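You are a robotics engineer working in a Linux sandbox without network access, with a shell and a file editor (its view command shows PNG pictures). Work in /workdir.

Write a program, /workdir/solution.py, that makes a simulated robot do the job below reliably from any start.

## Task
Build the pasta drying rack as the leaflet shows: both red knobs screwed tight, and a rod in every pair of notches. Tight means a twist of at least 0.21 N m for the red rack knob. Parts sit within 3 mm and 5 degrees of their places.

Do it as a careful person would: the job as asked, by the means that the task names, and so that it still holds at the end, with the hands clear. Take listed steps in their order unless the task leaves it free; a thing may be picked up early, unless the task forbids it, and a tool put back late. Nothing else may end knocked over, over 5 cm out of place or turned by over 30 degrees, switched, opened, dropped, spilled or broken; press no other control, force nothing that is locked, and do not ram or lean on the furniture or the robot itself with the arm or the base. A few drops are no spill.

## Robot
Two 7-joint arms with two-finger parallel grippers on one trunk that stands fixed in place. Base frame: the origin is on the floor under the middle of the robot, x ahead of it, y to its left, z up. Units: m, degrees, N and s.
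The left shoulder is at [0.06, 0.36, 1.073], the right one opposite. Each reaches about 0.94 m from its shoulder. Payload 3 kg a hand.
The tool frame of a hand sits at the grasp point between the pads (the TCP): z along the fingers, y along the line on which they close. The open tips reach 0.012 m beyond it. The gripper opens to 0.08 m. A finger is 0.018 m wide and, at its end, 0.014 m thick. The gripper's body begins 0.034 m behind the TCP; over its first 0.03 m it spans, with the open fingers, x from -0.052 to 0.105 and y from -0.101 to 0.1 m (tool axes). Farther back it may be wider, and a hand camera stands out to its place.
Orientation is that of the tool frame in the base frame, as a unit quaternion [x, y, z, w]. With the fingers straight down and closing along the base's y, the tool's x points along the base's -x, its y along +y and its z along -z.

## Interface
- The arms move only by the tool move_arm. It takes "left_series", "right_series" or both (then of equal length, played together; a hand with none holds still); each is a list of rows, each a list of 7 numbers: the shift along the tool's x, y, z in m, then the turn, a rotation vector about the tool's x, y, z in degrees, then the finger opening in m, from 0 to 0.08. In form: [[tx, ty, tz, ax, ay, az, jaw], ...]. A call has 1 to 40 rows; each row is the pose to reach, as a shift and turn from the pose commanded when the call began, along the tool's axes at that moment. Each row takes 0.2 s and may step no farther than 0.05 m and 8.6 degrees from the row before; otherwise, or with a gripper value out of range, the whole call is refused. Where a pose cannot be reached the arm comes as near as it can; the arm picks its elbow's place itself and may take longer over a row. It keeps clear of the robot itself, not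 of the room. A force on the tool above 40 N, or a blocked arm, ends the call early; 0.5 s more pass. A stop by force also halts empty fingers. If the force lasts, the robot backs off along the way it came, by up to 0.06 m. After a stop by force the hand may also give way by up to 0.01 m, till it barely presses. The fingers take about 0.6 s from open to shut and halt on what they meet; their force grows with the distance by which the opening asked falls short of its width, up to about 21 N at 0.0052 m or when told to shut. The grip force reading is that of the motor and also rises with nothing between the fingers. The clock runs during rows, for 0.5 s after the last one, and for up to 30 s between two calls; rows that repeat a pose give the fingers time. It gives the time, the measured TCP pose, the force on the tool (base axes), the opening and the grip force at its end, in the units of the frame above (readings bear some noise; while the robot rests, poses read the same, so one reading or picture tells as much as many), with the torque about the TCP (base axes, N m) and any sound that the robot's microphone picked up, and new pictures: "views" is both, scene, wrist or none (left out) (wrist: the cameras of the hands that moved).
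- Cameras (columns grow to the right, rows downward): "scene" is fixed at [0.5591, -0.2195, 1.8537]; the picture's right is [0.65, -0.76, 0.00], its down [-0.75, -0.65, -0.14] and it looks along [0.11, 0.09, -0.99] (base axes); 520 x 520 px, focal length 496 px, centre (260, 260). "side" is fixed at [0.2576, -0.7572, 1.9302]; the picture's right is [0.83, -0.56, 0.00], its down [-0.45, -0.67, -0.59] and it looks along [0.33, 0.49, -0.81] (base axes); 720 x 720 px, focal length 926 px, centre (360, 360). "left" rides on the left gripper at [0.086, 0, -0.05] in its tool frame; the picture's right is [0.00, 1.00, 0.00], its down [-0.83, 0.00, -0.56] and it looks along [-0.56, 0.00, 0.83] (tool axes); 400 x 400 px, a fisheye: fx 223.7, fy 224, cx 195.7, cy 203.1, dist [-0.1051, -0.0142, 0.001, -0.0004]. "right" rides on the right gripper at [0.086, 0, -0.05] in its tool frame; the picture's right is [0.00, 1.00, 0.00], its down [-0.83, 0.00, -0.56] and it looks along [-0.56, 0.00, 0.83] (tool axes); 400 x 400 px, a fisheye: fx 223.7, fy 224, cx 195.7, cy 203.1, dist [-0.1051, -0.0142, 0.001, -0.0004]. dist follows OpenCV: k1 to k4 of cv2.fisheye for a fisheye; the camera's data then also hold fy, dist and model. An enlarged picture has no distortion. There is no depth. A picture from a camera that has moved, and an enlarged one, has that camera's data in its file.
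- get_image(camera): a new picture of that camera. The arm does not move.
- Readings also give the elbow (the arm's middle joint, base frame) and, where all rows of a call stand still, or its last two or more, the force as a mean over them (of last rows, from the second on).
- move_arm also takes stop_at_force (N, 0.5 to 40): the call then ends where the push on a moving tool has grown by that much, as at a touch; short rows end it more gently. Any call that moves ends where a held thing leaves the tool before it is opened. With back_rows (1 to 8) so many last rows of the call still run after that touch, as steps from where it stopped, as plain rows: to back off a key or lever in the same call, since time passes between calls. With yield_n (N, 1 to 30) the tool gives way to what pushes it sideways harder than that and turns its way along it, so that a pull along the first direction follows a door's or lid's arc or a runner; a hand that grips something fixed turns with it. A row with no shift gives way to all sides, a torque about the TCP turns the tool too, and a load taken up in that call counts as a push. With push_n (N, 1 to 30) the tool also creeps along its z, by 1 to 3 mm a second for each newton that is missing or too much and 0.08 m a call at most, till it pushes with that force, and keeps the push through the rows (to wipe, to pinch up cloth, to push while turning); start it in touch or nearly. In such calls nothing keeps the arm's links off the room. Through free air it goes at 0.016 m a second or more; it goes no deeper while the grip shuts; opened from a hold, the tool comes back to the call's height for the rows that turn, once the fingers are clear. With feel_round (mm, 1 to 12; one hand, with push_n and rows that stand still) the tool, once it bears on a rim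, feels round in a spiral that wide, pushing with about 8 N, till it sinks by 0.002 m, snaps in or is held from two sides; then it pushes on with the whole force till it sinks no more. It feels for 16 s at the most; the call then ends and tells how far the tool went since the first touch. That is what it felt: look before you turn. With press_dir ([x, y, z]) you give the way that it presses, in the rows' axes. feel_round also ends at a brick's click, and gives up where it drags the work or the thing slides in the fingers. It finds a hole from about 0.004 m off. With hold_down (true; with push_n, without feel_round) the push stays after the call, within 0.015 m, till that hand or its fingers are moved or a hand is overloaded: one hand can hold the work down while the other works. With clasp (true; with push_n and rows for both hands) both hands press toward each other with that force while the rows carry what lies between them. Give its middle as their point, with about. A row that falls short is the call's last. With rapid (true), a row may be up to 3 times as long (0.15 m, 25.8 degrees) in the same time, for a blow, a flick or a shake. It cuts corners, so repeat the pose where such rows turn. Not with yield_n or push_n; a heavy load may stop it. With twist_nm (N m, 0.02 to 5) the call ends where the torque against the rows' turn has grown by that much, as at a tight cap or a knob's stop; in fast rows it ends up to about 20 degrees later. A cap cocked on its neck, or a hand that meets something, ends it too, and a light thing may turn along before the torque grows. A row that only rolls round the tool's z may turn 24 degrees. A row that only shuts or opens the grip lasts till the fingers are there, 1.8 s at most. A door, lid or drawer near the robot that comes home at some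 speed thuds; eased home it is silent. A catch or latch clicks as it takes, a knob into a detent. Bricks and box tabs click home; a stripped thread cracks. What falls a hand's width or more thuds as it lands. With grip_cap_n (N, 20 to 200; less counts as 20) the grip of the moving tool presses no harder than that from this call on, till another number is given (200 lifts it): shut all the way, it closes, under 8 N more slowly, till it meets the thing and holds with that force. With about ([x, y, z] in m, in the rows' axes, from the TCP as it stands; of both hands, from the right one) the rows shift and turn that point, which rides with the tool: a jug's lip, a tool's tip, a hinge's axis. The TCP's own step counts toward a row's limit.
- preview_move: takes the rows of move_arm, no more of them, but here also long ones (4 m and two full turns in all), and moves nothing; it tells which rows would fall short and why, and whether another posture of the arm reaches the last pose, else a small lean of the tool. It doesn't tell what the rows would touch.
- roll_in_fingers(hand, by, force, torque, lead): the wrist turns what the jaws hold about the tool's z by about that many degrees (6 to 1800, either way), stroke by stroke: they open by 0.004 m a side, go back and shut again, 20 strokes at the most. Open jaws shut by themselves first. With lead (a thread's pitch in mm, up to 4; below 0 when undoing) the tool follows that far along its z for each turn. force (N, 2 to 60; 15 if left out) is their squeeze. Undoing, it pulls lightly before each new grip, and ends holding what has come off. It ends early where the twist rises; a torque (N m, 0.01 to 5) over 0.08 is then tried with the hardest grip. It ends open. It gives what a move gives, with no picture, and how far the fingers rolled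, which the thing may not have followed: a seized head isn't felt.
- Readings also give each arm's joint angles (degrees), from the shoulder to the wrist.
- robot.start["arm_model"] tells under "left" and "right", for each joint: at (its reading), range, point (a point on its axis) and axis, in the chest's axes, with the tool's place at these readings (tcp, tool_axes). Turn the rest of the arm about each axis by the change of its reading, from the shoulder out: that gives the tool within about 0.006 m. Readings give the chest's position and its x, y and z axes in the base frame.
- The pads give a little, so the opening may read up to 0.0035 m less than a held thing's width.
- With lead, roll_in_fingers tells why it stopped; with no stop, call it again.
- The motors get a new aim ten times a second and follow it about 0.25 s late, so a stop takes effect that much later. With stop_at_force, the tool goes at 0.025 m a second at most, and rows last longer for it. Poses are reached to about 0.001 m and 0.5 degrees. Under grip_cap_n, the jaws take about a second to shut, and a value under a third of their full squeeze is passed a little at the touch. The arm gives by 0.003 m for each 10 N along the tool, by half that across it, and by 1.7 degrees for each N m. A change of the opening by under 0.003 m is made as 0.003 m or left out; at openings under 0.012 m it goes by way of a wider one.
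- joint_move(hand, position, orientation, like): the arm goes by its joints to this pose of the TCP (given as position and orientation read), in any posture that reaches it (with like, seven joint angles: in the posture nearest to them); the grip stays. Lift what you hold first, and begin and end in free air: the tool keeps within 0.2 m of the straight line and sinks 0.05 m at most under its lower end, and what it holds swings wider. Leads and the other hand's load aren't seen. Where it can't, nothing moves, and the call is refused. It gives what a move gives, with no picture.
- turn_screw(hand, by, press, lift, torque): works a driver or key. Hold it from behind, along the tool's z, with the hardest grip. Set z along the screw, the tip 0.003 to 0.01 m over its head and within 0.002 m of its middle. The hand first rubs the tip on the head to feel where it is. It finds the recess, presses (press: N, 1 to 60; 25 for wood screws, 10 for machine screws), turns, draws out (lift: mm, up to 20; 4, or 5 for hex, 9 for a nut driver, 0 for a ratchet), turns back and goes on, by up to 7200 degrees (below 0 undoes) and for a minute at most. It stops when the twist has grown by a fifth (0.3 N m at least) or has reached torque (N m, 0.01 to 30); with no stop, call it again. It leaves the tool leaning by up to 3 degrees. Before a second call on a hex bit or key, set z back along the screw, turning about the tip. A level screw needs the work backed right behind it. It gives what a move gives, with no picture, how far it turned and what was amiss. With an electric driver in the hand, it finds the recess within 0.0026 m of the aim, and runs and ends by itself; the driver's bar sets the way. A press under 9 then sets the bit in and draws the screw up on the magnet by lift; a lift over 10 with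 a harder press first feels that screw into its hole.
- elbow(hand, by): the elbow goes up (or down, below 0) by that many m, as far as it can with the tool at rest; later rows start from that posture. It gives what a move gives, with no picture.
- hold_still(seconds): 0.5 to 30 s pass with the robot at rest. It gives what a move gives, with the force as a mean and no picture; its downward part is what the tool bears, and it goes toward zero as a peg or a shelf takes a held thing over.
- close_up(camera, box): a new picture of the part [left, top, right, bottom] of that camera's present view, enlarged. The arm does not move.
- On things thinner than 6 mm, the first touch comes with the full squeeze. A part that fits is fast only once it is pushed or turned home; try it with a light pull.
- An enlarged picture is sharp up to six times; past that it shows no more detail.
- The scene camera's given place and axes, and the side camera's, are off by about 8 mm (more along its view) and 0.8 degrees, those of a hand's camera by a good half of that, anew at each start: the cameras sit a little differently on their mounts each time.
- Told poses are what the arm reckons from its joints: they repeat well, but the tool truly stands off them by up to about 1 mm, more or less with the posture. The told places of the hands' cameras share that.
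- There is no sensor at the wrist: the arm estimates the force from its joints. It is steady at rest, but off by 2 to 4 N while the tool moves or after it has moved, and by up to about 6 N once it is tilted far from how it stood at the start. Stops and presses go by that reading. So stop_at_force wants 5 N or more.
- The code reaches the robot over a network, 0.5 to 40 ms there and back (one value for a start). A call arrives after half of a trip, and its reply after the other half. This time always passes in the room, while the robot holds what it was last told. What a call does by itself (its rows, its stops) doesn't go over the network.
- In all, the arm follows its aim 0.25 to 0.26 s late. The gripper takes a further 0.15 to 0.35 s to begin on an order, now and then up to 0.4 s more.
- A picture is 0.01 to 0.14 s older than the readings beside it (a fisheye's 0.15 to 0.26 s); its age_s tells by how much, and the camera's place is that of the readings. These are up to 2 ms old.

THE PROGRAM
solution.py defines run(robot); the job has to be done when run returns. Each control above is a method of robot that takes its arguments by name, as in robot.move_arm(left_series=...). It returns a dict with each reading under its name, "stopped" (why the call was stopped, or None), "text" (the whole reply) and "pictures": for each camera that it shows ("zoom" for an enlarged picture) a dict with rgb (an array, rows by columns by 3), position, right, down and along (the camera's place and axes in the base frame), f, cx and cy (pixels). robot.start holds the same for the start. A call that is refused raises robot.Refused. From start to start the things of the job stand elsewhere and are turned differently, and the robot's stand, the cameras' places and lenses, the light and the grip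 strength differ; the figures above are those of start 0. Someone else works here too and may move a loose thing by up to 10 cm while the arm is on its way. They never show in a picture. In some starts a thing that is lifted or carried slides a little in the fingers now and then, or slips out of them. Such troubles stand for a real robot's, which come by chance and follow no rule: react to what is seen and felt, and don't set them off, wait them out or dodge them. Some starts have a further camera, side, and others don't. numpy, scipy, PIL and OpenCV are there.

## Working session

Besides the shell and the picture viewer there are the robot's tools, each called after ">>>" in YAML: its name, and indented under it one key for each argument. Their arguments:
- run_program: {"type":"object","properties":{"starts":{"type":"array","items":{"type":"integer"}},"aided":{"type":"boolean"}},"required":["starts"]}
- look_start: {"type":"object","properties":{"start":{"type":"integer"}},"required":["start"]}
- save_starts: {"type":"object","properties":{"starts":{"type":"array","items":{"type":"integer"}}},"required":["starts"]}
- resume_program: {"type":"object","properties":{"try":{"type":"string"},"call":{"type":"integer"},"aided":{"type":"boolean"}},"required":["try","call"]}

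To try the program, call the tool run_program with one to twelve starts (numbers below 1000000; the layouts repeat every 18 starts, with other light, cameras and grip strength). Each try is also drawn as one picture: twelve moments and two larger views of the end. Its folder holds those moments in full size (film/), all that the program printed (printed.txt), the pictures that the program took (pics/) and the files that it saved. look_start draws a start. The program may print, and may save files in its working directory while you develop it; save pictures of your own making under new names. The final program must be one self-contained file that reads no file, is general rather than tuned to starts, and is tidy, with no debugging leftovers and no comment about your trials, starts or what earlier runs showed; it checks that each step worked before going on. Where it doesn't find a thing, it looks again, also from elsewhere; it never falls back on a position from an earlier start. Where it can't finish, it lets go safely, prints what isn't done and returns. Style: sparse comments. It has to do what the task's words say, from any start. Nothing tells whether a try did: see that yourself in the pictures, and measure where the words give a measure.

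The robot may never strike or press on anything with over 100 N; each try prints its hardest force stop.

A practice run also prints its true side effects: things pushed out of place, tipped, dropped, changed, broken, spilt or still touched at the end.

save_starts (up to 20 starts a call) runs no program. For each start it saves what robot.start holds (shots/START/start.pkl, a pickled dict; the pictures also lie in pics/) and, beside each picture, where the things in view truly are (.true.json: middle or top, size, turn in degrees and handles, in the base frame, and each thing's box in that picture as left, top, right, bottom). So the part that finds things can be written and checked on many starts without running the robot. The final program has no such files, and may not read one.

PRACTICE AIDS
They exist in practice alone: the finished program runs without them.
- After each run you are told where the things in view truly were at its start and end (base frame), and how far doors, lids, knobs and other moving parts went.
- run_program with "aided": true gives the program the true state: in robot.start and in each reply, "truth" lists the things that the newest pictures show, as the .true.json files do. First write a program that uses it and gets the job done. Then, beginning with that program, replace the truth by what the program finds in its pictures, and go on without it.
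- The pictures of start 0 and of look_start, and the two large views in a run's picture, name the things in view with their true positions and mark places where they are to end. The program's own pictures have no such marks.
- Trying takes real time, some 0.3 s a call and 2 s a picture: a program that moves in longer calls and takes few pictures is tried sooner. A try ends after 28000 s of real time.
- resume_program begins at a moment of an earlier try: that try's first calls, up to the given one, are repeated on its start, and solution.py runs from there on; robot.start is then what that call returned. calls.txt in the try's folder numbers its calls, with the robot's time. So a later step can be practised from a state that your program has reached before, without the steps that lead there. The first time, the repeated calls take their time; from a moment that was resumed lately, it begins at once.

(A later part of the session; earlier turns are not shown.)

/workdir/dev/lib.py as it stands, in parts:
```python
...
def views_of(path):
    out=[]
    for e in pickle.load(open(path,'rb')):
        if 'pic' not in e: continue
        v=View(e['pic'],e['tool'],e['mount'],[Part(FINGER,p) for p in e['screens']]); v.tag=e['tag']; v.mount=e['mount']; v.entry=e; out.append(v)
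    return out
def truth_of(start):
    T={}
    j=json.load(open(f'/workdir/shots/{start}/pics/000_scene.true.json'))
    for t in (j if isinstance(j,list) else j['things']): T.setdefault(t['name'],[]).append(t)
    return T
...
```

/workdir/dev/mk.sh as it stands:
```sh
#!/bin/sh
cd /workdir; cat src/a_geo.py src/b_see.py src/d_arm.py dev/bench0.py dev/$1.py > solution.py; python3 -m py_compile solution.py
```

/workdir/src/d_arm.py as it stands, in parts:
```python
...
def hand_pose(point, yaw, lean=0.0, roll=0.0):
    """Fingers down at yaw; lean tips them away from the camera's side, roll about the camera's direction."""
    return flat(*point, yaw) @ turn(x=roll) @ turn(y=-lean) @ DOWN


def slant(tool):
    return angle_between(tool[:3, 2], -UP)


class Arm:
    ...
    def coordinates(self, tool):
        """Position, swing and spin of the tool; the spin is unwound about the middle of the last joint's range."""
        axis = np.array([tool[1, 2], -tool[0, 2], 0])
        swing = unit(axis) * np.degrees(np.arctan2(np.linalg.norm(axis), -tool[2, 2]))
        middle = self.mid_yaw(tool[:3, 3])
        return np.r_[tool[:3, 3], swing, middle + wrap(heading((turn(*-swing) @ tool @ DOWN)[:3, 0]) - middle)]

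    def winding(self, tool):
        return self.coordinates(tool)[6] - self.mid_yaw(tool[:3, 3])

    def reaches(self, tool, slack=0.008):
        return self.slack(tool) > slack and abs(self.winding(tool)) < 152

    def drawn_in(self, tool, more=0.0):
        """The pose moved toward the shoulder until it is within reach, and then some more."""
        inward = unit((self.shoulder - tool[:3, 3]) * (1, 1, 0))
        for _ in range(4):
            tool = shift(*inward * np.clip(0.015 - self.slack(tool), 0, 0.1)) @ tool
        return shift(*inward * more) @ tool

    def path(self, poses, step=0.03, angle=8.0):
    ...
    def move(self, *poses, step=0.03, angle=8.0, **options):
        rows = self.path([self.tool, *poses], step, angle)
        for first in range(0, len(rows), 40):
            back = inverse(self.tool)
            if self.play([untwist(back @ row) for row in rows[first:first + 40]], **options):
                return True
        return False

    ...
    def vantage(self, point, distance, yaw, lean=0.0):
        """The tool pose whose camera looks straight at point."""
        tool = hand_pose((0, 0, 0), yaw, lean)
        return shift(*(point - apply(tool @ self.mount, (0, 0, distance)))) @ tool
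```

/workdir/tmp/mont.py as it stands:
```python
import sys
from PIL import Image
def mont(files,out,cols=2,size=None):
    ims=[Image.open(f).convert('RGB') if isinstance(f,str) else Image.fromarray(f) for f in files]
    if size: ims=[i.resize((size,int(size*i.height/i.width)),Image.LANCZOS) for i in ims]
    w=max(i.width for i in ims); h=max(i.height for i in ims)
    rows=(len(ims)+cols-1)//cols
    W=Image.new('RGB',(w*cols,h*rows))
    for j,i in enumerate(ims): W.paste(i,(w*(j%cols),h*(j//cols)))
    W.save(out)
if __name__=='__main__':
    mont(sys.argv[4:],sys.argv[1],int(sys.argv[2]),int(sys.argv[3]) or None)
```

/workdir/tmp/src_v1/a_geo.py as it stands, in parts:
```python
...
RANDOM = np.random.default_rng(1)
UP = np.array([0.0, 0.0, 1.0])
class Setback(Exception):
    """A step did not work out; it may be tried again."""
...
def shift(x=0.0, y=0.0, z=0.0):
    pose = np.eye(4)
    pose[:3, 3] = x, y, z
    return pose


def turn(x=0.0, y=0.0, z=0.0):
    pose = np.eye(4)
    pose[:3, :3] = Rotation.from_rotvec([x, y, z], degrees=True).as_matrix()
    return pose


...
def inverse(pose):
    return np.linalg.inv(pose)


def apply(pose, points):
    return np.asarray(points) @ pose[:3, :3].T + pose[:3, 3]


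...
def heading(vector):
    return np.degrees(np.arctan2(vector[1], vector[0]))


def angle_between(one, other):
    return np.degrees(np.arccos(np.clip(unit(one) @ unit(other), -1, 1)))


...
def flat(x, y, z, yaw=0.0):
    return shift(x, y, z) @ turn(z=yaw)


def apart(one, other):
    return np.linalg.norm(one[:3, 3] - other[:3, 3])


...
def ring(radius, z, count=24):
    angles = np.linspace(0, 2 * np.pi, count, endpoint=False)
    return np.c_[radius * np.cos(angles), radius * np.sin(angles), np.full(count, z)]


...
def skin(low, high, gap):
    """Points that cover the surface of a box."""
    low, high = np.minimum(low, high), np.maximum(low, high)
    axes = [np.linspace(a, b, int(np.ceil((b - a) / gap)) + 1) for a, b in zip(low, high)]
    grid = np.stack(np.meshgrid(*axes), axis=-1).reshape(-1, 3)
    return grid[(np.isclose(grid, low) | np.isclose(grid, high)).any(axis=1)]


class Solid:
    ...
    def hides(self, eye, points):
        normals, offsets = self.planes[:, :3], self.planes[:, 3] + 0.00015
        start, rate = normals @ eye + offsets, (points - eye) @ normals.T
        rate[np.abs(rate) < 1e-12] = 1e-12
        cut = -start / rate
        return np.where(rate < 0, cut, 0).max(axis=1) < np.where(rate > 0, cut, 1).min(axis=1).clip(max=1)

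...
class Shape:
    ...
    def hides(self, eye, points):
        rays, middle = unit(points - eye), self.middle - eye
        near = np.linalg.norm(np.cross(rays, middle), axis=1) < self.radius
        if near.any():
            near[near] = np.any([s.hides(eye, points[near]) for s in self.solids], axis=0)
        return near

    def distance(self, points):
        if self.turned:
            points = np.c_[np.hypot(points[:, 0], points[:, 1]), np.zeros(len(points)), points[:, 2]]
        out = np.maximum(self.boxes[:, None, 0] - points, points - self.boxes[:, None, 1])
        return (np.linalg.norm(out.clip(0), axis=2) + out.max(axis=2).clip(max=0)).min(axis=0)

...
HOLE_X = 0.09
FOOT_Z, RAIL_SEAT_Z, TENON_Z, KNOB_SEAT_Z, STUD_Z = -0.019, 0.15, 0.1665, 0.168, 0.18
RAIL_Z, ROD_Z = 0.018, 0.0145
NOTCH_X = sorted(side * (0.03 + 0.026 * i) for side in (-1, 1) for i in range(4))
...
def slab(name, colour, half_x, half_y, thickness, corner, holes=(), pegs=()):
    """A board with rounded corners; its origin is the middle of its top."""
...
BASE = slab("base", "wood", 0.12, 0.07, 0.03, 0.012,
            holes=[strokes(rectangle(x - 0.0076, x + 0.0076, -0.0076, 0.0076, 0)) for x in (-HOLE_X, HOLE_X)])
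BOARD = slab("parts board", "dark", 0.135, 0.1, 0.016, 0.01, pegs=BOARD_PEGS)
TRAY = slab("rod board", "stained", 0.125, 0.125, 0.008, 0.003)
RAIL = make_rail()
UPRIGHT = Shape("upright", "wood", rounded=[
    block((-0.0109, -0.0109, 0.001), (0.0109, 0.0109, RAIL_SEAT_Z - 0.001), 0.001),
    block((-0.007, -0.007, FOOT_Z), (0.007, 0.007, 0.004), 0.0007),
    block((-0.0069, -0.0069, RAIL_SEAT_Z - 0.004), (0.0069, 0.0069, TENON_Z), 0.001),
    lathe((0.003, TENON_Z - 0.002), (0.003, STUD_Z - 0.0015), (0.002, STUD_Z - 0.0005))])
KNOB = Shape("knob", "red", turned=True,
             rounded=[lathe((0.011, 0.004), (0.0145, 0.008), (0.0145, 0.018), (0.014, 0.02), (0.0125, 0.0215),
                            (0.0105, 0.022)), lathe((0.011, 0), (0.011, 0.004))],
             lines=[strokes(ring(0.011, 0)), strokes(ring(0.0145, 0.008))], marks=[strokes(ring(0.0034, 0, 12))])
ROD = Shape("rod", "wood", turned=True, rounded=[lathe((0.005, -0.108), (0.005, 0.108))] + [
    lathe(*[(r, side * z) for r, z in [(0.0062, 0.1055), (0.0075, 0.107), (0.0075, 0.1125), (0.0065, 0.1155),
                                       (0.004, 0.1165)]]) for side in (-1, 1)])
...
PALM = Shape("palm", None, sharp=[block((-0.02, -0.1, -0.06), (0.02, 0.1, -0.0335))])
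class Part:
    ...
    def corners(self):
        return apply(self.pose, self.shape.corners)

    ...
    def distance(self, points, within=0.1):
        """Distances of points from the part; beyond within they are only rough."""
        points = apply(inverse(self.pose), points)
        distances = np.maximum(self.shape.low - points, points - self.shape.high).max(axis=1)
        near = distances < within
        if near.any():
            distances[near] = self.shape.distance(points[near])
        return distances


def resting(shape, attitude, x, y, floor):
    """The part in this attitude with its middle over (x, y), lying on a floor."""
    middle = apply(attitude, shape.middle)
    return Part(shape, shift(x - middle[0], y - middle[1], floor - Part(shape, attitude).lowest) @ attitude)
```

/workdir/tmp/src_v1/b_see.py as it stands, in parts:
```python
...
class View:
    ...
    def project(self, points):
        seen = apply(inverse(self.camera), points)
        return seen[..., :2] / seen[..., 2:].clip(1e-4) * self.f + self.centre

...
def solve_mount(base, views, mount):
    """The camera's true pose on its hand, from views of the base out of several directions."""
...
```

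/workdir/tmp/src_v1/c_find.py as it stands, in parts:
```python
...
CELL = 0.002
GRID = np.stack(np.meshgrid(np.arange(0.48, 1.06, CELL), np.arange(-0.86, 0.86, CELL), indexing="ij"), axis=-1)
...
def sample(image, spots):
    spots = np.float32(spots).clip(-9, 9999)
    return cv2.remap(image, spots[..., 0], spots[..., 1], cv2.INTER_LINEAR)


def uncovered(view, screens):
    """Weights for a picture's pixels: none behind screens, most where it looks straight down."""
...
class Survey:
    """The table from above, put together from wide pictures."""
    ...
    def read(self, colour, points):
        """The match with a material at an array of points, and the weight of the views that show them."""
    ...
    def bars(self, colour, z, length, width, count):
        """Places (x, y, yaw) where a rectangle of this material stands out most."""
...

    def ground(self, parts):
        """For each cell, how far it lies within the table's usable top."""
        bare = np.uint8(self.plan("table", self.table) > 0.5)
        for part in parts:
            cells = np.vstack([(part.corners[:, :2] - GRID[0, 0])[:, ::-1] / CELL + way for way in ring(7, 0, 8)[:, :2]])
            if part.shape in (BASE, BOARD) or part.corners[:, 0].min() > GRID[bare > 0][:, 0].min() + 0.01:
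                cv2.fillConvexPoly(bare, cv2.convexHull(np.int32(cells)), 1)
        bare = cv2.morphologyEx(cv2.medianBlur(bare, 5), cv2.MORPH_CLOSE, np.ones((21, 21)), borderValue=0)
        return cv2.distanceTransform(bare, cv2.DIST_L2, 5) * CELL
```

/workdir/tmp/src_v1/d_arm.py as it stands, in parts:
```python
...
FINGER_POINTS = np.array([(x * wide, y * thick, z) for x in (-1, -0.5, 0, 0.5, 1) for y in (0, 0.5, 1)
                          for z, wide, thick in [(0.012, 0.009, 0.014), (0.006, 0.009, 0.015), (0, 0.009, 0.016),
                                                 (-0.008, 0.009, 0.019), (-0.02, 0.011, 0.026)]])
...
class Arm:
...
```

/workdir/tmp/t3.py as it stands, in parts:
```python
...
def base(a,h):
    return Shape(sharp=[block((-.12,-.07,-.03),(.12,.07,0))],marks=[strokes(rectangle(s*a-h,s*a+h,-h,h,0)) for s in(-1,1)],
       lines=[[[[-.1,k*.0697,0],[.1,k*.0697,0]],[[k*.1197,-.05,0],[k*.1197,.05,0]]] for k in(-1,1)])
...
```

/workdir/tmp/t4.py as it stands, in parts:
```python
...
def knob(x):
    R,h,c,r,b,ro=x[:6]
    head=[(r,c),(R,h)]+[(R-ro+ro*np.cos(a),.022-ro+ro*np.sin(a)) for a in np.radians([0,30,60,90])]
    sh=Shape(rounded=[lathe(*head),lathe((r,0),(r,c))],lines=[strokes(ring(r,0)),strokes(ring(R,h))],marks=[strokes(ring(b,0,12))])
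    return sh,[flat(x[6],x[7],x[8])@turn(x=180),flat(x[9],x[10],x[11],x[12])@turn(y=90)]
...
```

View /workdir/tmp/a.png

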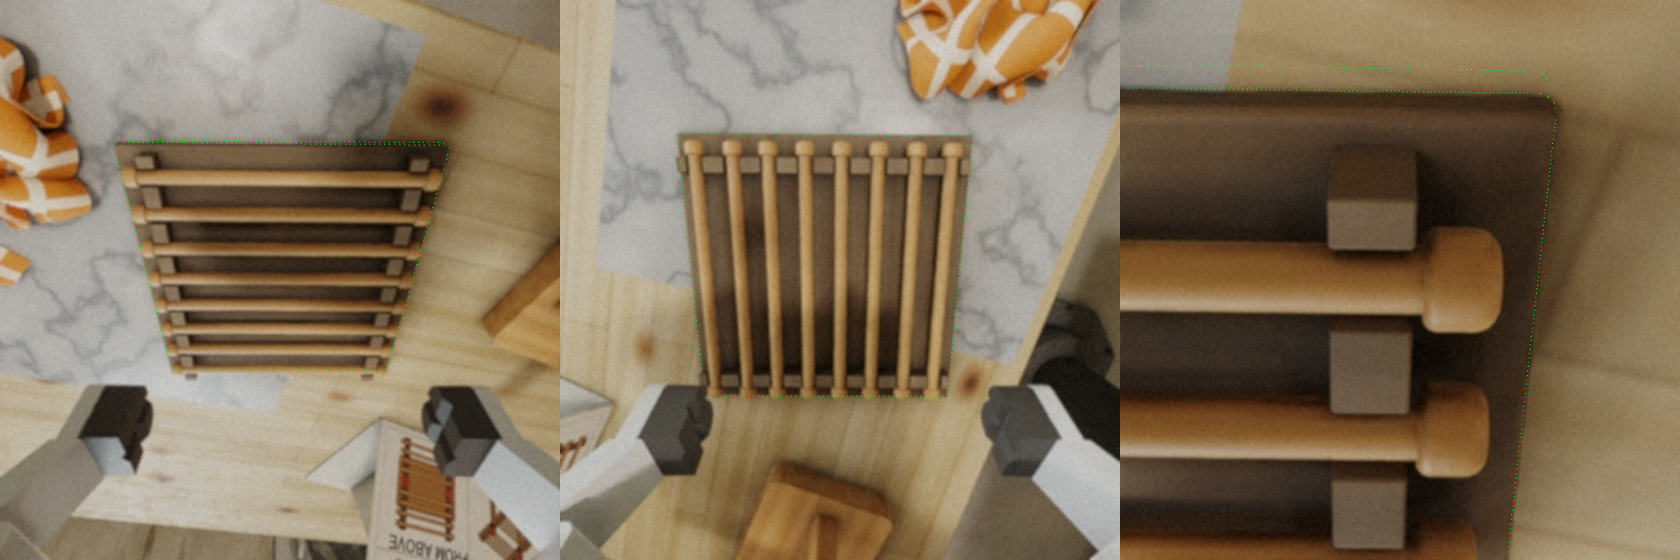

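```bash
cd /workdir && python3 - <<'E'
import re
s=open('src/a_geo.py').read()
s=s.replace('TRAY = slab("rod board", "stained", 0.125, 0.125, 0.008, 0.003)','TRAY = slab("rod board", "stained", 0.125, 0.125, 0.004, 0.003)')
s=s.replace('''        near = distances < within
''','''        near = distances < within
''')
s=s.rstrip('\n')+'''


def level(part):
    """A frame in the middle of a rail or rod, with x along it and y horizontal."""
    axis = part.pose[:3, 0 if part.shape is RAIL else 2]
    return flat(*part.middle, heading(axis)) @ turn(y=angle_between(axis, UP) - 90)


class Place:
    """Where a part belongs, in the frame of the rack's base."""

    def __init__(self, shape, offset):
        self.shape, self.offset = shape, offset

    def on(self, base):
        return Part(self.shape, base.pose @ self.offset)


PLACES = [Place(shape, flat(x, 0, z, yaw)) for shape, z, yaw in
          [(UPRIGHT, 0, 0), (RAIL, RAIL_SEAT_Z, 90), (KNOB, KNOB_SEAT_Z, 0)] for x in (-HOLE_X, HOLE_X)]
PLACES += [Place(ROD, shift(0, y, RAIL_SEAT_Z + ROD_Z) @ turn(y=90)) for y in NOTCH_X]


'''
open('src/a_geo.py','w').write(s)
E
cat > src/e_plan.py <<'E'
# ---------------------------------------------------------------- planning

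HOVER = 0.07
OPENING = {UPRIGHT: 0.036, RAIL: 0.036, KNOB: 0.039, ROD: 0.015}
FITTINGS = {UPRIGHT: [turn(z=spin) for spin in range(0, 360, 90)],
            RAIL: [turn(z=spin) for spin in (0, 180)],
            KNOB: [turn(z=spin) for spin in range(0, 360, 15)],
            ROD: [turn(x=flip) @ turn(z=spin) for flip in (0, 180) for spin in np.arange(0, 360, 7.5)]}


def holds(part, middle_only=False):
    """Ways to take a part, as (effort, tool pose)."""
    if part.shape is UPRIGHT:
        for spin, lean in itertools.product(range(0, 360, 90), (20, 10, 30, 0, 45)):
            yield abs(lean - 20) / 20, part.pose @ turn(z=spin) @ hand_pose((-0.006 * (lean > 40), 0, 0.146), 0, lean)
    elif part.shape is RAIL:
        frame = level(part)
        top = apply(inverse(frame), part.corners)[:, 2].max()
        spots = [0.0] if middle_only else [0.0, -0.043, 0.043]
        for spin, lean, along, rise in itertools.product((0, 180), (8, 0, -12, -25), spots, (-0.001, 0.002, 0.005)):
            yield (abs(lean - 8) / 25 + 25 * abs(along) + 200 * (rise + 0.001),
                   frame @ hand_pose((along, 0, top + rise), spin, lean))
    elif part.shape is ROD:
        for spin, lean, along, roll in itertools.product((0, 180), (0, -12), (0.035, 0, -0.03), np.arange(-3, 4) * 7.5):
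            yield (abs(lean) / 15 + 10 * abs(along - 0.035) + abs(roll) / 40,
                   level(part) @ turn(z=spin) @ turn(x=roll) @ hand_pose((along, 0, 0.005), 0, lean))
    else:
        lying = 45 < part.tilt < 135
        yaws = heading(part.pose[:3, 2]) + np.arange(0, 360, 90) if lying else np.arange(0, 360, 15)
        leans = [0] if middle_only else [0, 25, -25, -47]
        for yaw, lean, height in itertools.product(yaws, leans, (0.017, 0.021, 0.025)):
            point = [*apply(part.pose, (0, 0, 0.013))[:2], part.lowest + height + 0.0005 * bool(lean)]
            yield abs(lean) / 100 + 200 * (height - 0.017), hand_pose(point, yaw, lean)


def landing(knob):
    """The effort still to come when a knob is let go in this attitude."""
    return knob.tilt / 50 if knob.tilt < 25 else 3 if 75 < knob.tilt < 112 else 6 if knob.tilt > 170 else np.inf


class Bench:
    """The robot and what it knows about the table."""

    def __init__(self, robot):
        self.robot, self.readings = robot, robot.start
        self.arms = self.left, self.right = Arm(self, "left"), Arm(self, "right")
        self.table = self.base = self.board = self.tray = self.ground = self.brink = None
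        self.loose, self.filled, self.doubt = [], [], 0

    def call(self, name, **arguments):
        try:
            reply = getattr(self.robot, name)(**arguments)
        except self.robot.Refused as refusal:
            raise Setback(f"{name} was refused: {refusal}") from None
        if "left_position" in reply:
            self.readings = reply
        return reply

    @property
    def slabs(self):
        return [slab for slab in (self.base, self.board, self.tray) if slab]

    @property
    def rack(self):
        return [place.on(self.base) for place in self.filled]

    def things(self, *without):
        return [thing for thing in self.slabs + self.rack + self.loose if thing not in without]

    def floor(self, x, y):
        """The height of what a thing at (x, y) would lie on."""
        return max((slab.pose[2, 3] for slab in self.slabs if slab.distance(np.array([[x, y, slab.middle[2]]]))[0] < 0),
                   default=self.table)

    def room(self, points, things, radii=0.0):
        """The least distance of points from the table and from things; above 0.025 m it is rough."""
        gaps = [points[:, 2] - (self.table or 0.0)] + [thing.distance(points, radii + 0.025) for thing in things]
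        return (np.min(gaps, axis=0) - radii).min()

    def strain(self, arm, tool, opening, things, between=None):
        """How cramped it is to work at this pose and leave it again; between is the part between the fingers."""
        if slant(tool) > 49 or not arm.reaches(tool, 0.01):
            return np.inf
        poses = [tool, tool @ shift(z=-HOVER / 3), tool @ shift(z=-HOVER), shift(z=0.04) @ tool]
        slack, cost = min(map(arm.slack, poses)), 0.0
        if slack < 0.004:
            return np.inf
        fingers = 2 * len(FINGER_POINTS)
        for pose in poses:
            body = arm.body(pose, opening)
            others = things + [between] if between else things
            tips, hand = self.room(body[:fingers], things), self.room(body[fingers:], others, BODY_RADII[fingers:])
            if tips < 0 or hand < 0.002:
                return np.inf
            cost = max(cost, 3 * max(0, 1 - tips / 0.004) ** 2 + 3 * max(0, 1 - hand / 0.015) ** 2)
        return cost + 2 * max(0, 1 - slack / 0.025) ** 2 + (arm.winding(tool) / 180) ** 4 + self.doubt * RANDOM.random()

    def choose(self, part, options, goals, arms, things=None):
        """The easiest (arm, tool pose at the part, pose to bring it to), or None.

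        goals(arm, grasp) lists (effort, pose of the part) by rising effort.
        """
        things, opening = self.things(part) if things is None else things, OPENING[part.shape]
        picks = [(effort + 3 * rank + self.strain(arm, hold, opening, things, part), arm, hold)
                 for effort, hold in options for rank, arm in enumerate(arms)]
        best, choice, known = np.inf, None, {}
        for cost, arm, hold in sorted(picks, key=lambda pick: pick[0]):
            if cost >= best:
                break
            grasp = inverse(hold) @ part.pose
            for effort, pose in goals(arm, grasp):
                if cost + effort >= best:
                    break
                tool = pose @ inverse(grasp)
                key = arm.side, (tool.round(3) + 0.0).tobytes()
                if key not in known:
                    known[key] = self.strain(arm, tool, opening, things, Part(part.shape, pose))
                if cost + effort + known[key] < best:
                    best, choice = cost + effort + known[key], (arm, hold, pose)
        return choice

    def arms_for(self, part):
        return sorted(self.arms, key=lambda arm: np.linalg.norm(part.middle - arm.shoulder))

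    def plan_mounting(self, part, place):
        seat = place.on(self.base).pose
        drops = (0.001, 0.003, 0.005) if part.shape is ROD else (0.0,)

        def goals(arm, grasp):
            poses = [(slant(seat @ fitting @ inverse(grasp)), seat @ fitting) for fitting in FITTINGS[part.shape]]
            return sorted((((tilt / 45) ** 2 + 200 * drop, shift(z=drop) @ pose) for tilt, pose in poses for drop in drops
                           if tilt < 49), key=lambda goal: goal[0])

        return self.choose(part, holds(part, middle_only=True), goals, self.arms_for(part))

    def free_spots(self, arm, part, things):
        """Bare spots on the table as (effort, x, y), well away from the rack and handy for the part's usual arm."""
        usual = self.right if part.shape is ROD else self.left
        spots = GRID[::12, ::12][self.ground[::12, ::12] > 0.035]
        points = np.c_[spots, np.full(len(spots), self.table + 0.008)]
        free = np.min([thing.distance(points) for thing in things] + [self.ground_at(points)], axis=0)
        ranges = [np.linalg.norm(spots - one.shoulder[:2], axis=1) for one in (arm, usual)]
        effort = (25 * (0.075 - free).clip(0) + 10 * (np.abs(ranges[1] - 0.67) - 0.04).clip(0)
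                  + 5 * (0.35 - np.linalg.norm(spots - self.base.middle[:2], axis=1)).clip(0))
        order = [i for i in np.argsort(effort) if free[i] > 0.035 and ranges[0][i] < 0.8]
        return [(effort[i], *spots[i]) for i in order[:30]]

    def ground_at(self, points):
        return sample(self.ground, (points[None, :, 1::-1] - GRID[0, 0, ::-1]) / CELL)[0]

    def set_downs(self, arm, shape, grasp, tool, spots, things):
        """Ways to set a part down on one of these spots, as (effort, pose) by rising effort; a knob may be turned over."""
        attitudes = []
        for change in (0, -25, 25, -47, 47, -72, 72) if shape is KNOB else (0,):
            hand = tool @ turn(y=change)
            part = Part(shape, hand @ grasp)
            effort = landing(part) if shape is KNOB else 0
            if slant(hand) < 49 and effort < np.inf:
                sunk = part.lowest - arm.body(hand, OPENING[shape])[:, 2].min()
                attitudes += [(effort, turn(z=yaw) @ part.pose, max(0, sunk + 0.002)) for yaw in range(0, 360, 20)]
        for (effort, attitude, rise), (extra, x, y) in sorted(itertools.product(attitudes, spots),
                                                              key=lambda pair: pair[0][0] + pair[1][0]):
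            part = resting(shape, attitude, x, y, self.table + rise)
            points = apply(part.pose, shape.cover)
            if self.ground_at(points).min() > 0.015 and self.room(points + 0.01 * UP * 4, ()) > 0 and min(
                    thing.distance(points).min() for thing in things) > (0.03 if shape is RAIL else 0.02):
                yield effort + extra, part.pose

    def plan_set_down(self, part):
        things = self.things(part) + [place.on(self.base) for place in PLACES if place not in self.filled]
        spots = {arm: self.free_spots(arm, part, things) for arm in self.arms}

        def goals(arm, grasp):
            return self.set_downs(arm, part.shape, grasp, part.pose @ inverse(grasp), spots[arm], things)

        return self.choose(part, holds(part), goals, self.arms_for(part))

    def headroom(self, arm, tool, things):
        room = self.room(arm.body(tool, arm.opening or arm.gap), things, BODY_RADII)
        return min(room, self.room(apply(tool @ arm.grasp, arm.load.cover), things)) if arm.load else room

    def route(self, arm, goal):
        """Poses that lead to goal over or round whatever is in the way."""
        start, things = arm.tool, self.things()
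        ends = [(pose, self.headroom(arm, pose, things) - 0.002) for pose in (start, goal)]

        def passable(row):
            wanted = min(0.02, *(room + 0.15 * apart(row, pose) for pose, room in ends))
            return arm.slack(row) > min(0.003, arm.slack(start)) and self.headroom(arm, row, things) > wanted

        low = min(start[2, 3], goal[2, 3])
        for rise, inward in sorted(itertools.product(np.arange(0, 0.43, 0.035), (0, 0.08, 0.2)), key=sum):
            first, last = (shift(z=max(0, low + rise - pose[2, 3])) @ pose for pose in (start, goal))
            vias = [arm.drawn_in(first), arm.drawn_in(first, inward), arm.drawn_in(last, inward), arm.drawn_in(last)]
            poses = [start, *vias, goal] if rise or inward else [start, goal]
            poses = [pose for before, pose in itertools.pairwise(poses) if not np.allclose(before, pose)] or [goal]
            rows = arm.path([start, *poses], 0.015, 6)
            if all(passable(rows[i]) for i in RANDOM.permutation(len(rows))):
                return poses
        raise Setback(f"no clear way for the {arm.side} hand")

    def travel(self, arm, goal):
        """Goes to goal, with the other hand parked."""
        for other in self.arms:
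            if other is not arm and apart(other.tool, other.home) > 0.02:
                other.move(*self.route(other, other.home), step=0.04)
        arm.move(*self.route(arm, goal), step=0.04)

    def viewpoint(self, arm, part, distance, leans=(0, -17, -34)):
        """A tool pose from which the camera has a good view of a part."""
        things, now = self.things(part), arm.coordinates(arm.tool)
        points = apply(part.pose, part.shape.points[::max(1, len(part.shape.points) // 40)])
        best, choice = np.inf, None
        for more, (rank, lean), yaw in itertools.product((0, 0.07, 0.14), enumerate(leans), range(0, 360, 30)):
            tool = arm.vantage(part.middle, distance + more, yaw, lean)
            cost = 0.4 * rank + 10 * more + abs(arm.coordinates(tool)[6] - now[6]) / 250 + self.doubt * RANDOM.random()
            if cost < best and arm.reaches(tool, 0.015) and self.headroom(arm, tool, self.things()) > 0.022:
                eye = (tool @ arm.mount)[:3, 3]
                cost += 6 * np.any([thing.hides(eye, points) for thing in things], axis=0).mean()
                if cost < best:
                    best, choice = cost, tool
        if choice is None:
            raise Setback(f"no view of the {part.shape.name}")
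        return choice


def push_ways():
    """Two-finger pushes in the base's frame, as complex numbers: hand's spot, inward normal, shifts, turns."""
    ways, lengths = [], 0.015 * np.arange(1, 11)
    for normal in (1, -1, 1j, -1j):
        depth, spots = (0.12, [(0, -0.02), (0, 0), (0, 0.02)]) if normal.real else (
            0.07, [(-0.05, -0.07), (-0.025, -0.035), (0, 0), (0.025, 0.035), (0.05, 0.07)])
        for (along, lever), force in itertools.product(spots, np.exp(1j * np.radians([-20, 0, 20]))):
            rate = -(depth * force.imag + lever * force.real) / 0.018 + 1e-6
            turns = np.exp(1j * rate * lengths)
            ways.append((normal * (1j * along - depth), normal, normal * force * (turns - 1) / (1j * rate), turns))
    return map(np.array, zip(*ways))


class PushPlanner:
    """Finds pushes that bring the rack's base to where both hands can work on it."""

    SPOTS, NORMALS, SHIFTS, TURNS = push_ways()
    RIM = np.array([complex(x, y) for x, y, _ in skin((-0.118, -0.068, 0), (0.118, 0.068, 0), 0.035)
                    if abs(x) > 0.11 or abs(y) > 0.06])

    def __init__(self, bench):
        things = bench.slabs[1:] + bench.loose
        self.left, self.right = (complex(*arm.shoulder[:2]) for arm in bench.arms)
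        self.low, self.tall, self.brink = *(self.distances(things, bench.table + z) for z in (0.003, 0.12)), bench.brink
        self.start = complex(*bench.base.pose[:2, 3]), complex(*bench.base.pose[:2, 0])

    @staticmethod
    def distances(things, z):
        points = np.c_[GRID.reshape(-1, 2), np.full(GRID.size // 2, z)]
        gaps = [thing.distance(np.c_[points[:, :2], points[:, 2].clip(thing.middle[2])], 0.12) for thing in things]
        return np.min([np.ones(len(points)), *gaps], axis=0).reshape(GRID.shape[:2])

    @staticmethod
    def at(plan, spots):
        spots = (spots - complex(*GRID[0, 0])) / CELL
        return plan[np.rint(spots.real).astype(int).clip(0, plan.shape[0] - 1),
                    np.rint(spots.imag).astype(int).clip(0, plan.shape[1] - 1)]

    def rim(self, middle, way):
        return middle[..., None] + way[..., None] * self.RIM

    def shortfall(self, middle, way, spare=0.0):
        """By how much holes or rods lie out of reach, or the base stands over the table's edge."""
        middle, way = np.asarray(middle), np.asarray(way)
        total = (spare - 0.008 - self.at(self.brink, self.rim(middle, way)).min(axis=-1)).clip(0)
        for side in (-1, 1):
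            rod = middle + side * NOTCH_X[-1] * 1j * way - self.right
            total = total + (np.abs(middle + side * HOLE_X * way - self.left) - 0.78 + spare).clip(0)
            total = total + (np.abs(rod) - 0.8 - 0.095 * np.abs((rod / way).imag) / np.abs(rod) + spare).clip(0)
        return total

    def successors(self, middle, way):
        """All states one push away, of shape (states, ways, lengths), and which of them are safe to get to."""
        before, was = middle[:, None, None], way[:, None, None]
        middles = np.concatenate([np.broadcast_to(before, (len(middle), len(self.SPOTS), 1)), before + was * self.SHIFTS], 2)
        ways = was * np.c_[np.ones(len(self.SPOTS)), self.TURNS]
        normal = ways * self.NORMALS[:, None]
        hand = middles + ways * self.SPOTS[:, None] - 0.012 * normal
        safe = np.ones(middles.shape, bool)
        for plan, wanted in (self.low, 0.012), (self.brink, -0.025):
            gaps = self.at(plan, self.rim(middles, ways)).min(axis=3)
            safe &= gaps > np.minimum(wanted, gaps[..., :1] - 0.002)
        for plan, along, wanted in [(self.low, 0.047, 0.02), (self.tall, 0.07, 0.055)]:
            for side in (-1, 1):
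                safe &= self.at(plan, hand + side * along * 1j * normal) > wanted
        reached = [np.logical_and.accumulate(np.abs(hand - shoulder) < 0.785 + 0.075 * np.abs(
            ((hand - shoulder) / normal).real / np.abs(hand - shoulder)), axis=2) for shoulder in (self.left, self.right)]
        safe = np.logical_and.accumulate(safe, axis=2) & np.any(reached, axis=0)
        return middles[..., 1:], ways[..., 1:], safe[..., 1:]

    def first_pushes(self):
        """Pushes to begin with, as (way, length), the most promising first."""
        middle, way = (np.array([value]) for value in self.start)
        effort, first, worth = np.zeros(1), None, {}
        for _ in range(7):
            middles, ways, safe = self.successors(middle, way)
            state, push, length = np.nonzero(safe)
            middle, way, effort = middles[safe], ways[safe], effort[state] + 1 + 0.05 * length
            first = np.c_[push, length] if first is None else first[state]
            lacking = self.shortfall(middle, way, 0.008)
            score = effort + 300 * lacking
            order = np.argsort(score)
            for index in order[:300]:
                worth[tuple(first[index])] = min(score[index], worth.get(tuple(first[index]), np.inf))
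            if not len(order) or lacking[order[0]] == 0:
                break
            cells = np.c_[middle.real / 0.012, middle.imag / 0.02, np.angle(way) / 0.1].round()[order]
            keep = order[np.sort(np.unique(cells, axis=0, return_index=True)[1])[:500]]
            middle, way, effort, first = middle[keep], way[keep], effort[keep], first[keep]
        staying = 300 * self.shortfall(*self.start, 0.008)
        return [push for push in sorted(worth, key=worth.get) if worth[push] < staying]

    def motion(self, push, length):
        """The spot to push at (x points inward) and the base's poses on the way, in the base's frame."""
        spot = flat(self.SPOTS[push].real, self.SPOTS[push].imag, 0, np.angle(self.NORMALS[push], deg=True))
        steps = zip(self.SHIFTS[push, :length + 1], self.TURNS[push])
        return spot, [flat(step.real, step.imag, 0, np.angle(way, deg=True)) for step, way in steps]


E
```

```text
(no output)
```

```bash
cd /workdir && python3 - <<'E'
s=open('src/c_find.py').read()
old=s[s.index('    def ground(self, parts):'):]
new='''    def brink(self, slabs):
        """For each cell, how far it lies behind the table's near edge: the clearest long line before the slabs."""
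        points = np.dstack([GRID, np.full(GRID.shape[:2], self.table)])
        total = weight = 0
        for view, weights in zip(self.views, self.weights):
            here = sample(weights, view.project(points))
            here = np.minimum(np.roll(here, 2, axis=0), np.roll(here, -2, axis=0))
            colours = view.colours(points)
            change = np.linalg.norm(np.roll(colours, 2, axis=0) - np.roll(colours, -2, axis=0), axis=2)
            total, weight = total + here * change.clip(max=0.5), weight + here
        change = np.float32(total / (weight + 1e-3))
        middle = np.mean([slab.middle for slab in slabs], axis=0)
        across = GRID[0, np.abs(GRID[0, :, 1] - middle[1]) < 0.6, 1]

        def clarity(line):
            spots = np.c_[across, line[0] + line[1] * (across - middle[1])]
            return sample(change, (spots[None] - GRID[0, 0, ::-1]) / CELL).mean()

        limit = min(slab.middle[0] for slab in slabs) - 0.06
        x, slope = max(itertools.product(np.arange(GRID[4, 0, 0], limit, CELL), np.arange(-0.2, 0.2, 0.004)), key=clarity)
        return np.float32(GRID[..., 0] - x - slope * (GRID[..., 1] - middle[1]))

    def ground(self, parts, brink):
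        """For each cell, how far it lies within the part of the table that is bare but for these parts."""
        bare = np.uint8(self.plan("table", self.table) > 0.5)
        for part in parts:
            cells = np.vstack([(part.corners[:, :2] - GRID[0, 0])[:, ::-1] / CELL + way for way in ring(7, 0, 8)[:, :2]])
            cv2.fillConvexPoly(bare, cv2.convexHull(np.int32(cells)), 1)
        bare = cv2.morphologyEx(cv2.medianBlur(bare, 5), cv2.MORPH_CLOSE, np.ones((21, 21)), borderValue=0)
        return np.minimum(cv2.distanceTransform(np.pad(bare, 1), cv2.DIST_L2, 5)[1:-1, 1:-1] * CELL, brink)


def table_height(views):
    """The height at which neighbouring wide views agree best."""
    textures = []
    for view in views:
        grey = np.log(np.float32(view.rgb).mean(axis=2) + 12)
        detail = cv2.GaussianBlur(grey, (0, 0), 2) - cv2.GaussianBlur(grey, (0, 0), 8)
        textures.append(detail.clip(-0.04, 0.04) * (uncovered(view, ()) > 0))

    def agreement(z):
        points = np.dstack([GRID[::3, ::3], np.full(GRID[::3, ::3].shape[:2], z)])
        seen = [sample(texture, view.project(points)) for view, texture in zip(views, textures)]
        pairs = [(a[a * b != 0], b[a * b != 0]) for a, b in itertools.pairwise(seen)]
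        return sum(a @ b / (np.linalg.norm(a) * np.linalg.norm(b) + 1e-9) for a, b in pairs)

    return max(views[0].eye[2] - np.arange(0.24, 0.56, 0.004), key=agreement)


def red_middle(view, point):
    """Where the red patch nearest to a point lies, at that point's height."""
    red, green, _ = np.moveaxis(np.log(cv2.GaussianBlur(np.float32(view.rgb), (0, 0), 1.5) + 6), 2, 0)
    _, _, sizes, middles = cv2.connectedComponentsWithStats(np.uint8(red - green > 0.85))
    least = (0.012 * view.f / np.linalg.norm(point - view.eye)) ** 2
    middles = middles[1:][sizes[1:, cv2.CC_STAT_AREA] > least]
    if not len(middles):
        raise Setback("no knob in view")
    middle = middles[np.linalg.norm(middles - view.project(point), axis=1).argmin()]
    ray = view.camera[:3, :3] @ np.r_[middle - view.centre, view.f]
    return view.eye + ray * (point[2] - view.eye[2]) / ray[2]


'''
s=s.replace(old,new)
open('src/c_find.py','w').write(s)
E
cat > tmp/t11.py <<'E'
exec(open('/workdir/dev/lib.py').read())
ims=[]
for s in (0,1,2,3,4,5,7,8):
    V=views_of(f'runs/008_start{s}/log.pkl'); T=truth_of(s)
    W=[v for v in V if v.tag in 'LR']
    for v in W: v.screens=v.screens+[Part(PALM,v.tool)]
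    W.sort(key=lambda v:v.eye[1])
    t=time.time(); z=table_height(W); t=time.time()-t
    b=T['pasta rack base'][0]; base=Part(BASE,flat(*(np.array(b['centre'])+[0,0,.015]),b['yaw']))
    for side in ('left','right'):
        vs=[v for v in V if v.tag=='cal'+side]
        m,p,w=solve_mount(base,vs,vs[0].mount)
        for v in V:
            if v.tag==side[0].upper(): v.camera=v.tool@m
    S=Survey(W,.74)
    slabs=[base]+[Part(sh,flat(x,y,.74-sh.low[2],yaw)) for sh in (BOARD,TRAY) for x,y,yaw in S.bars(sh.colour,.74-sh.low[2],*(sh.high-sh.low)[:2],1)]
    t2=time.time(); B=S.brink(slabs); t2=time.time()-t2
    G=S.ground(slabs,B)
    print(s,'z %.3f'%z,'%.1fs'%t,'edge',(.48-B[0,[130,430,730]]).round(3),'%.1fs'%t2)
    pts=np.dstack([GRID,np.full(GRID.shape[:2],.74)]); tot=w=0
    for v,ww in zip(S.views,S.weights):
        sp=v.project(pts); h=sample(ww,sp)[...,None]; tot=tot+h*sample(np.float32(v.rgb),sp); w=w+h
    im=np.uint8(tot/(w+1e-4)); 
    im[(abs(G-.035)<.0015)]=(0,255,0); im[abs(B)<.0015]=(255,0,0); im[(abs(G-.075)<.0015)]=(0,0,255)
    ims.append(np.ascontiguousarray(im[::-1,::-1]))
mont(ims,'tmp/a.png',2,860)
E
python3 tmp/t11.py
```

```text
0 z 0.749 0.5s edge [0.554 0.554 0.554] 0.5s
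1 z 0.762 0.5s edge [0.554 0.554 0.554] 0.4s
2 z 0.750 0.5s edge [0.552 0.552 0.552] 0.4s
3 z 0.750 0.5s edge [0.552 0.552 0.552] 0.4s
4 z 0.750 0.5s edge [0.549 0.552 0.554] 0.5s
5 z 0.763 0.5s edge [0.553 0.55  0.548] 0.4s
7 z 0.747 0.5s edge [0.552 0.552 0.552] 0.4s
8 z 0.754 0.5s edge [0.552 0.552 0.552] 0.5s
```

View /workdir/tmp/a.png

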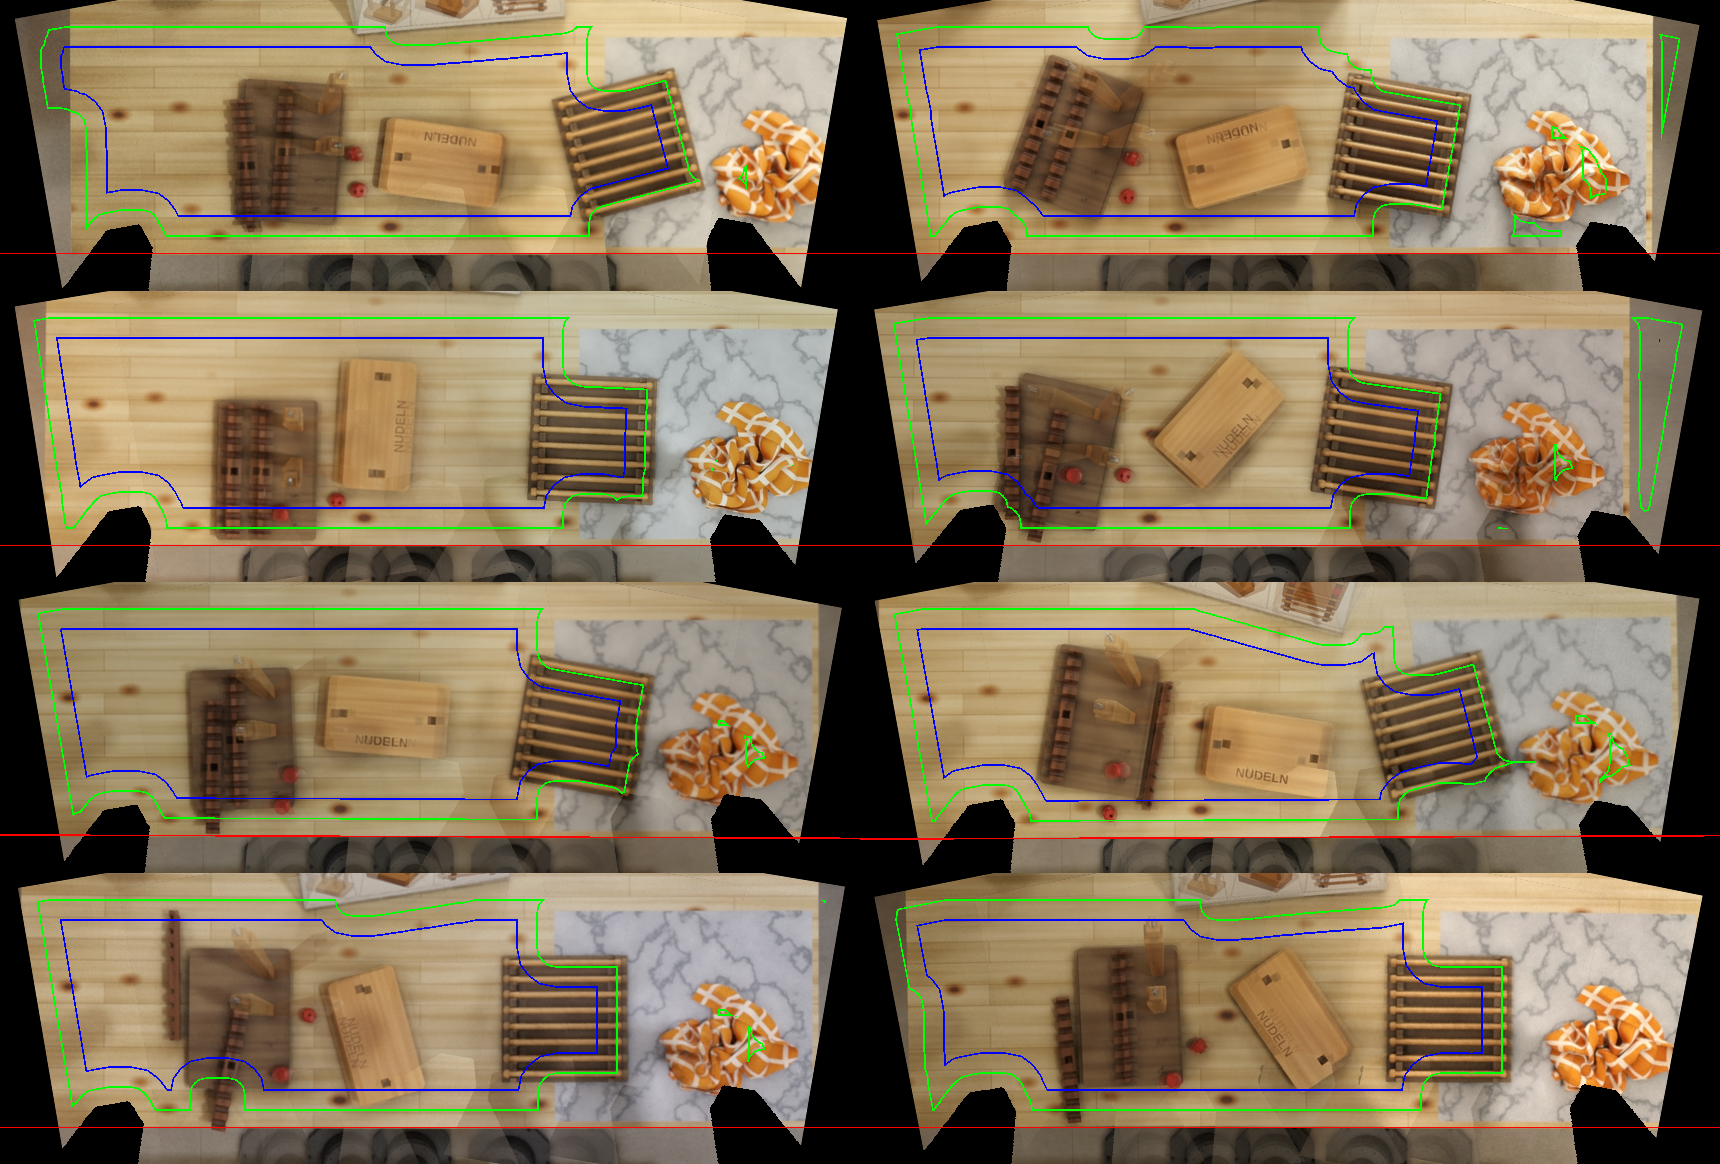

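```bash
cd /workdir && python3 - <<'E'
exec(open('/workdir/dev/lib.py').read())
ims=[]
for s in (0,3,7):
    V=views_of(f'runs/008_start{s}/log.pkl')
    v=[v for v in V if v.tag=='L'][3]
    im=cv2.resize(v.rgb,None,fx=3,fy=3,interpolation=cv2.INTER_CUBIC)
    for x,c in ((.552,(255,0,0)),(.572,(0,255,0))):
        for u in v.project(np.array([[x,y,.74] for y in np.arange(-.1,.15,.02)])): cv2.circle(im,tuple(np.int32((u+.5)*3)),2,c,-1)
    ims.append(np.ascontiguousarray(im[780:1200,330:870]))
mont(ims,'tmp/a.png',3,500)
E
```

```text
Traceback (most recent call last):
  File "<stdin>", line 5, in <module>
IndexError: list index out of range
```

View /workdir/tmp/a.png

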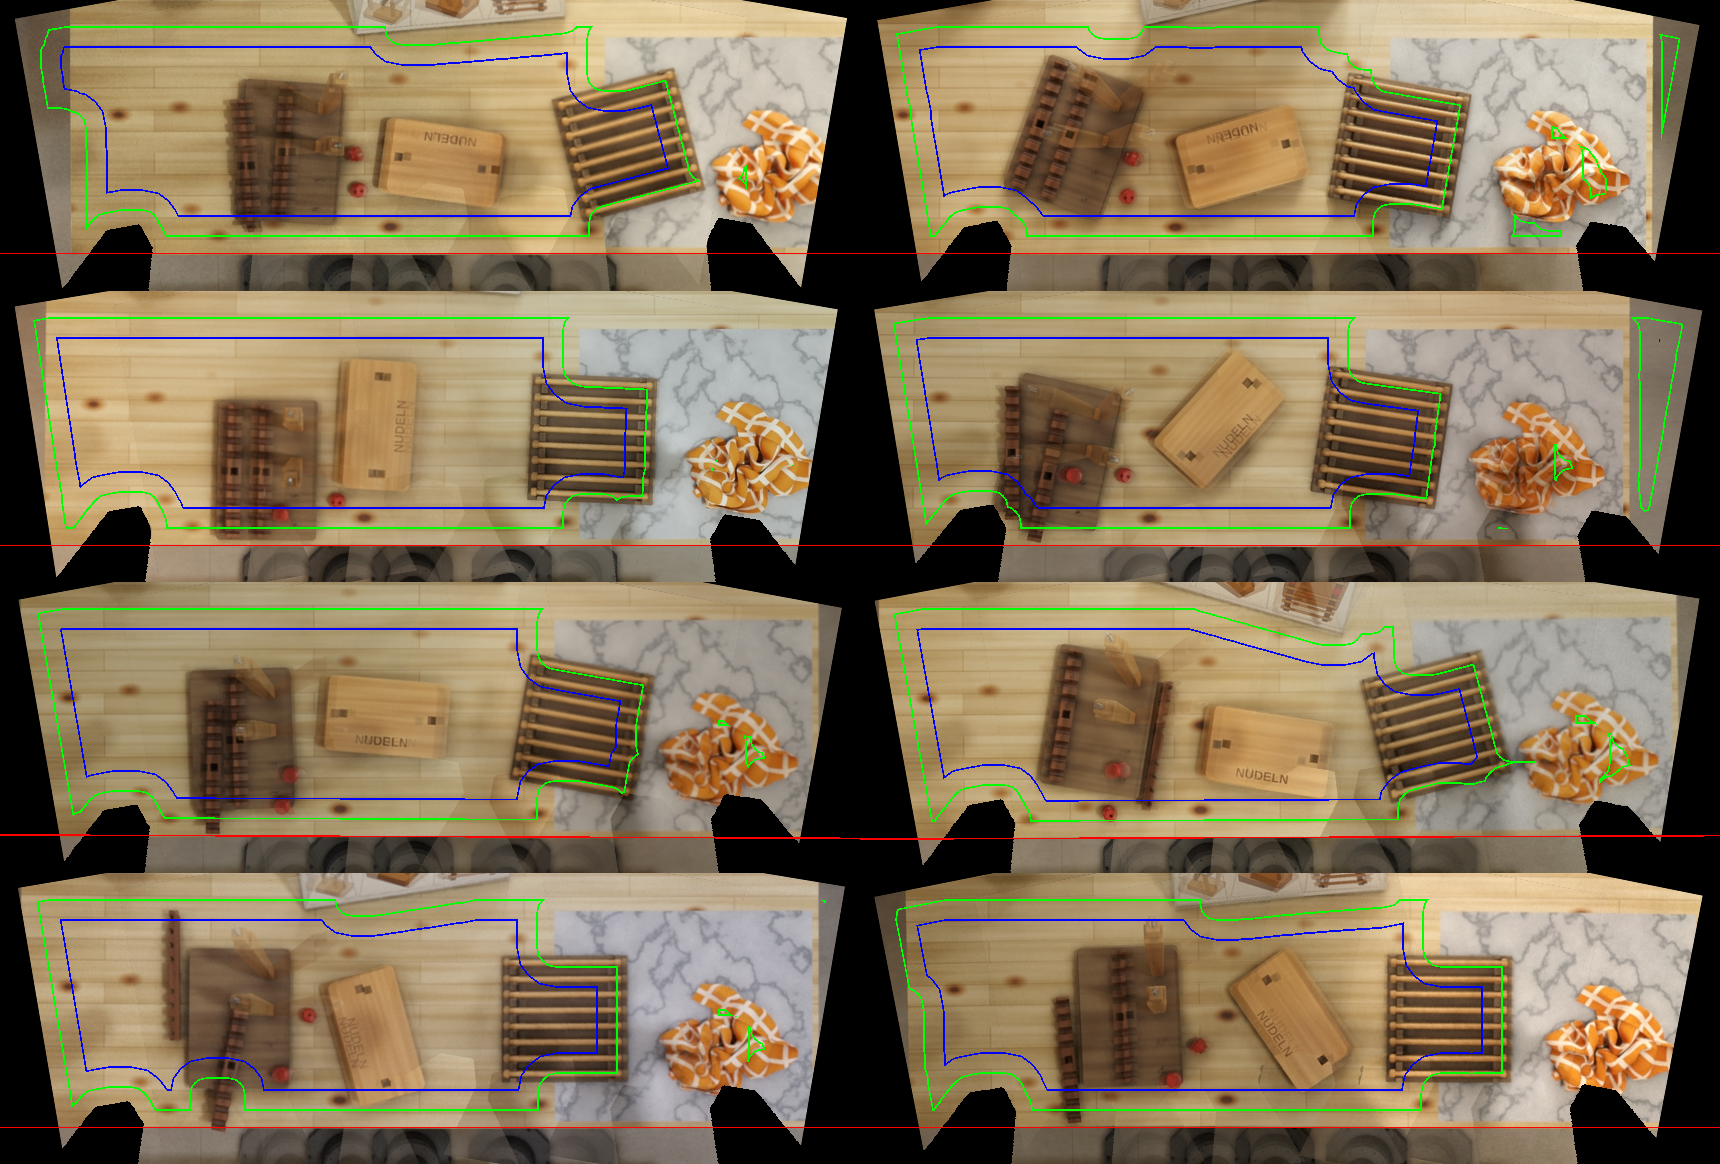

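```bash
cd /workdir && python3 - <<'E'
exec(open('/workdir/dev/lib.py').read())
ims=[]
for s in (0,3,7):
    V=views_of(f'runs/008_start{s}/log.pkl')
    v=[v for v in V if v.tag=='L'][-1]
    im=cv2.resize(v.rgb,None,fx=3,fy=3,interpolation=cv2.INTER_CUBIC)
    for x,c in ((.552,(255,0,0)),(.572,(0,255,0))):
        for u in v.project(np.array([[x,y,.74] for y in np.arange(-.1,.15,.02)])): cv2.circle(im,tuple(map(int,(u+.5)*3)),2,c,-1)
    ims.append(np.ascontiguousarray(im[850:1150,330:870]))
mont(ims,'tmp/a.png',3,450)
E
```

```text
(no output)
```

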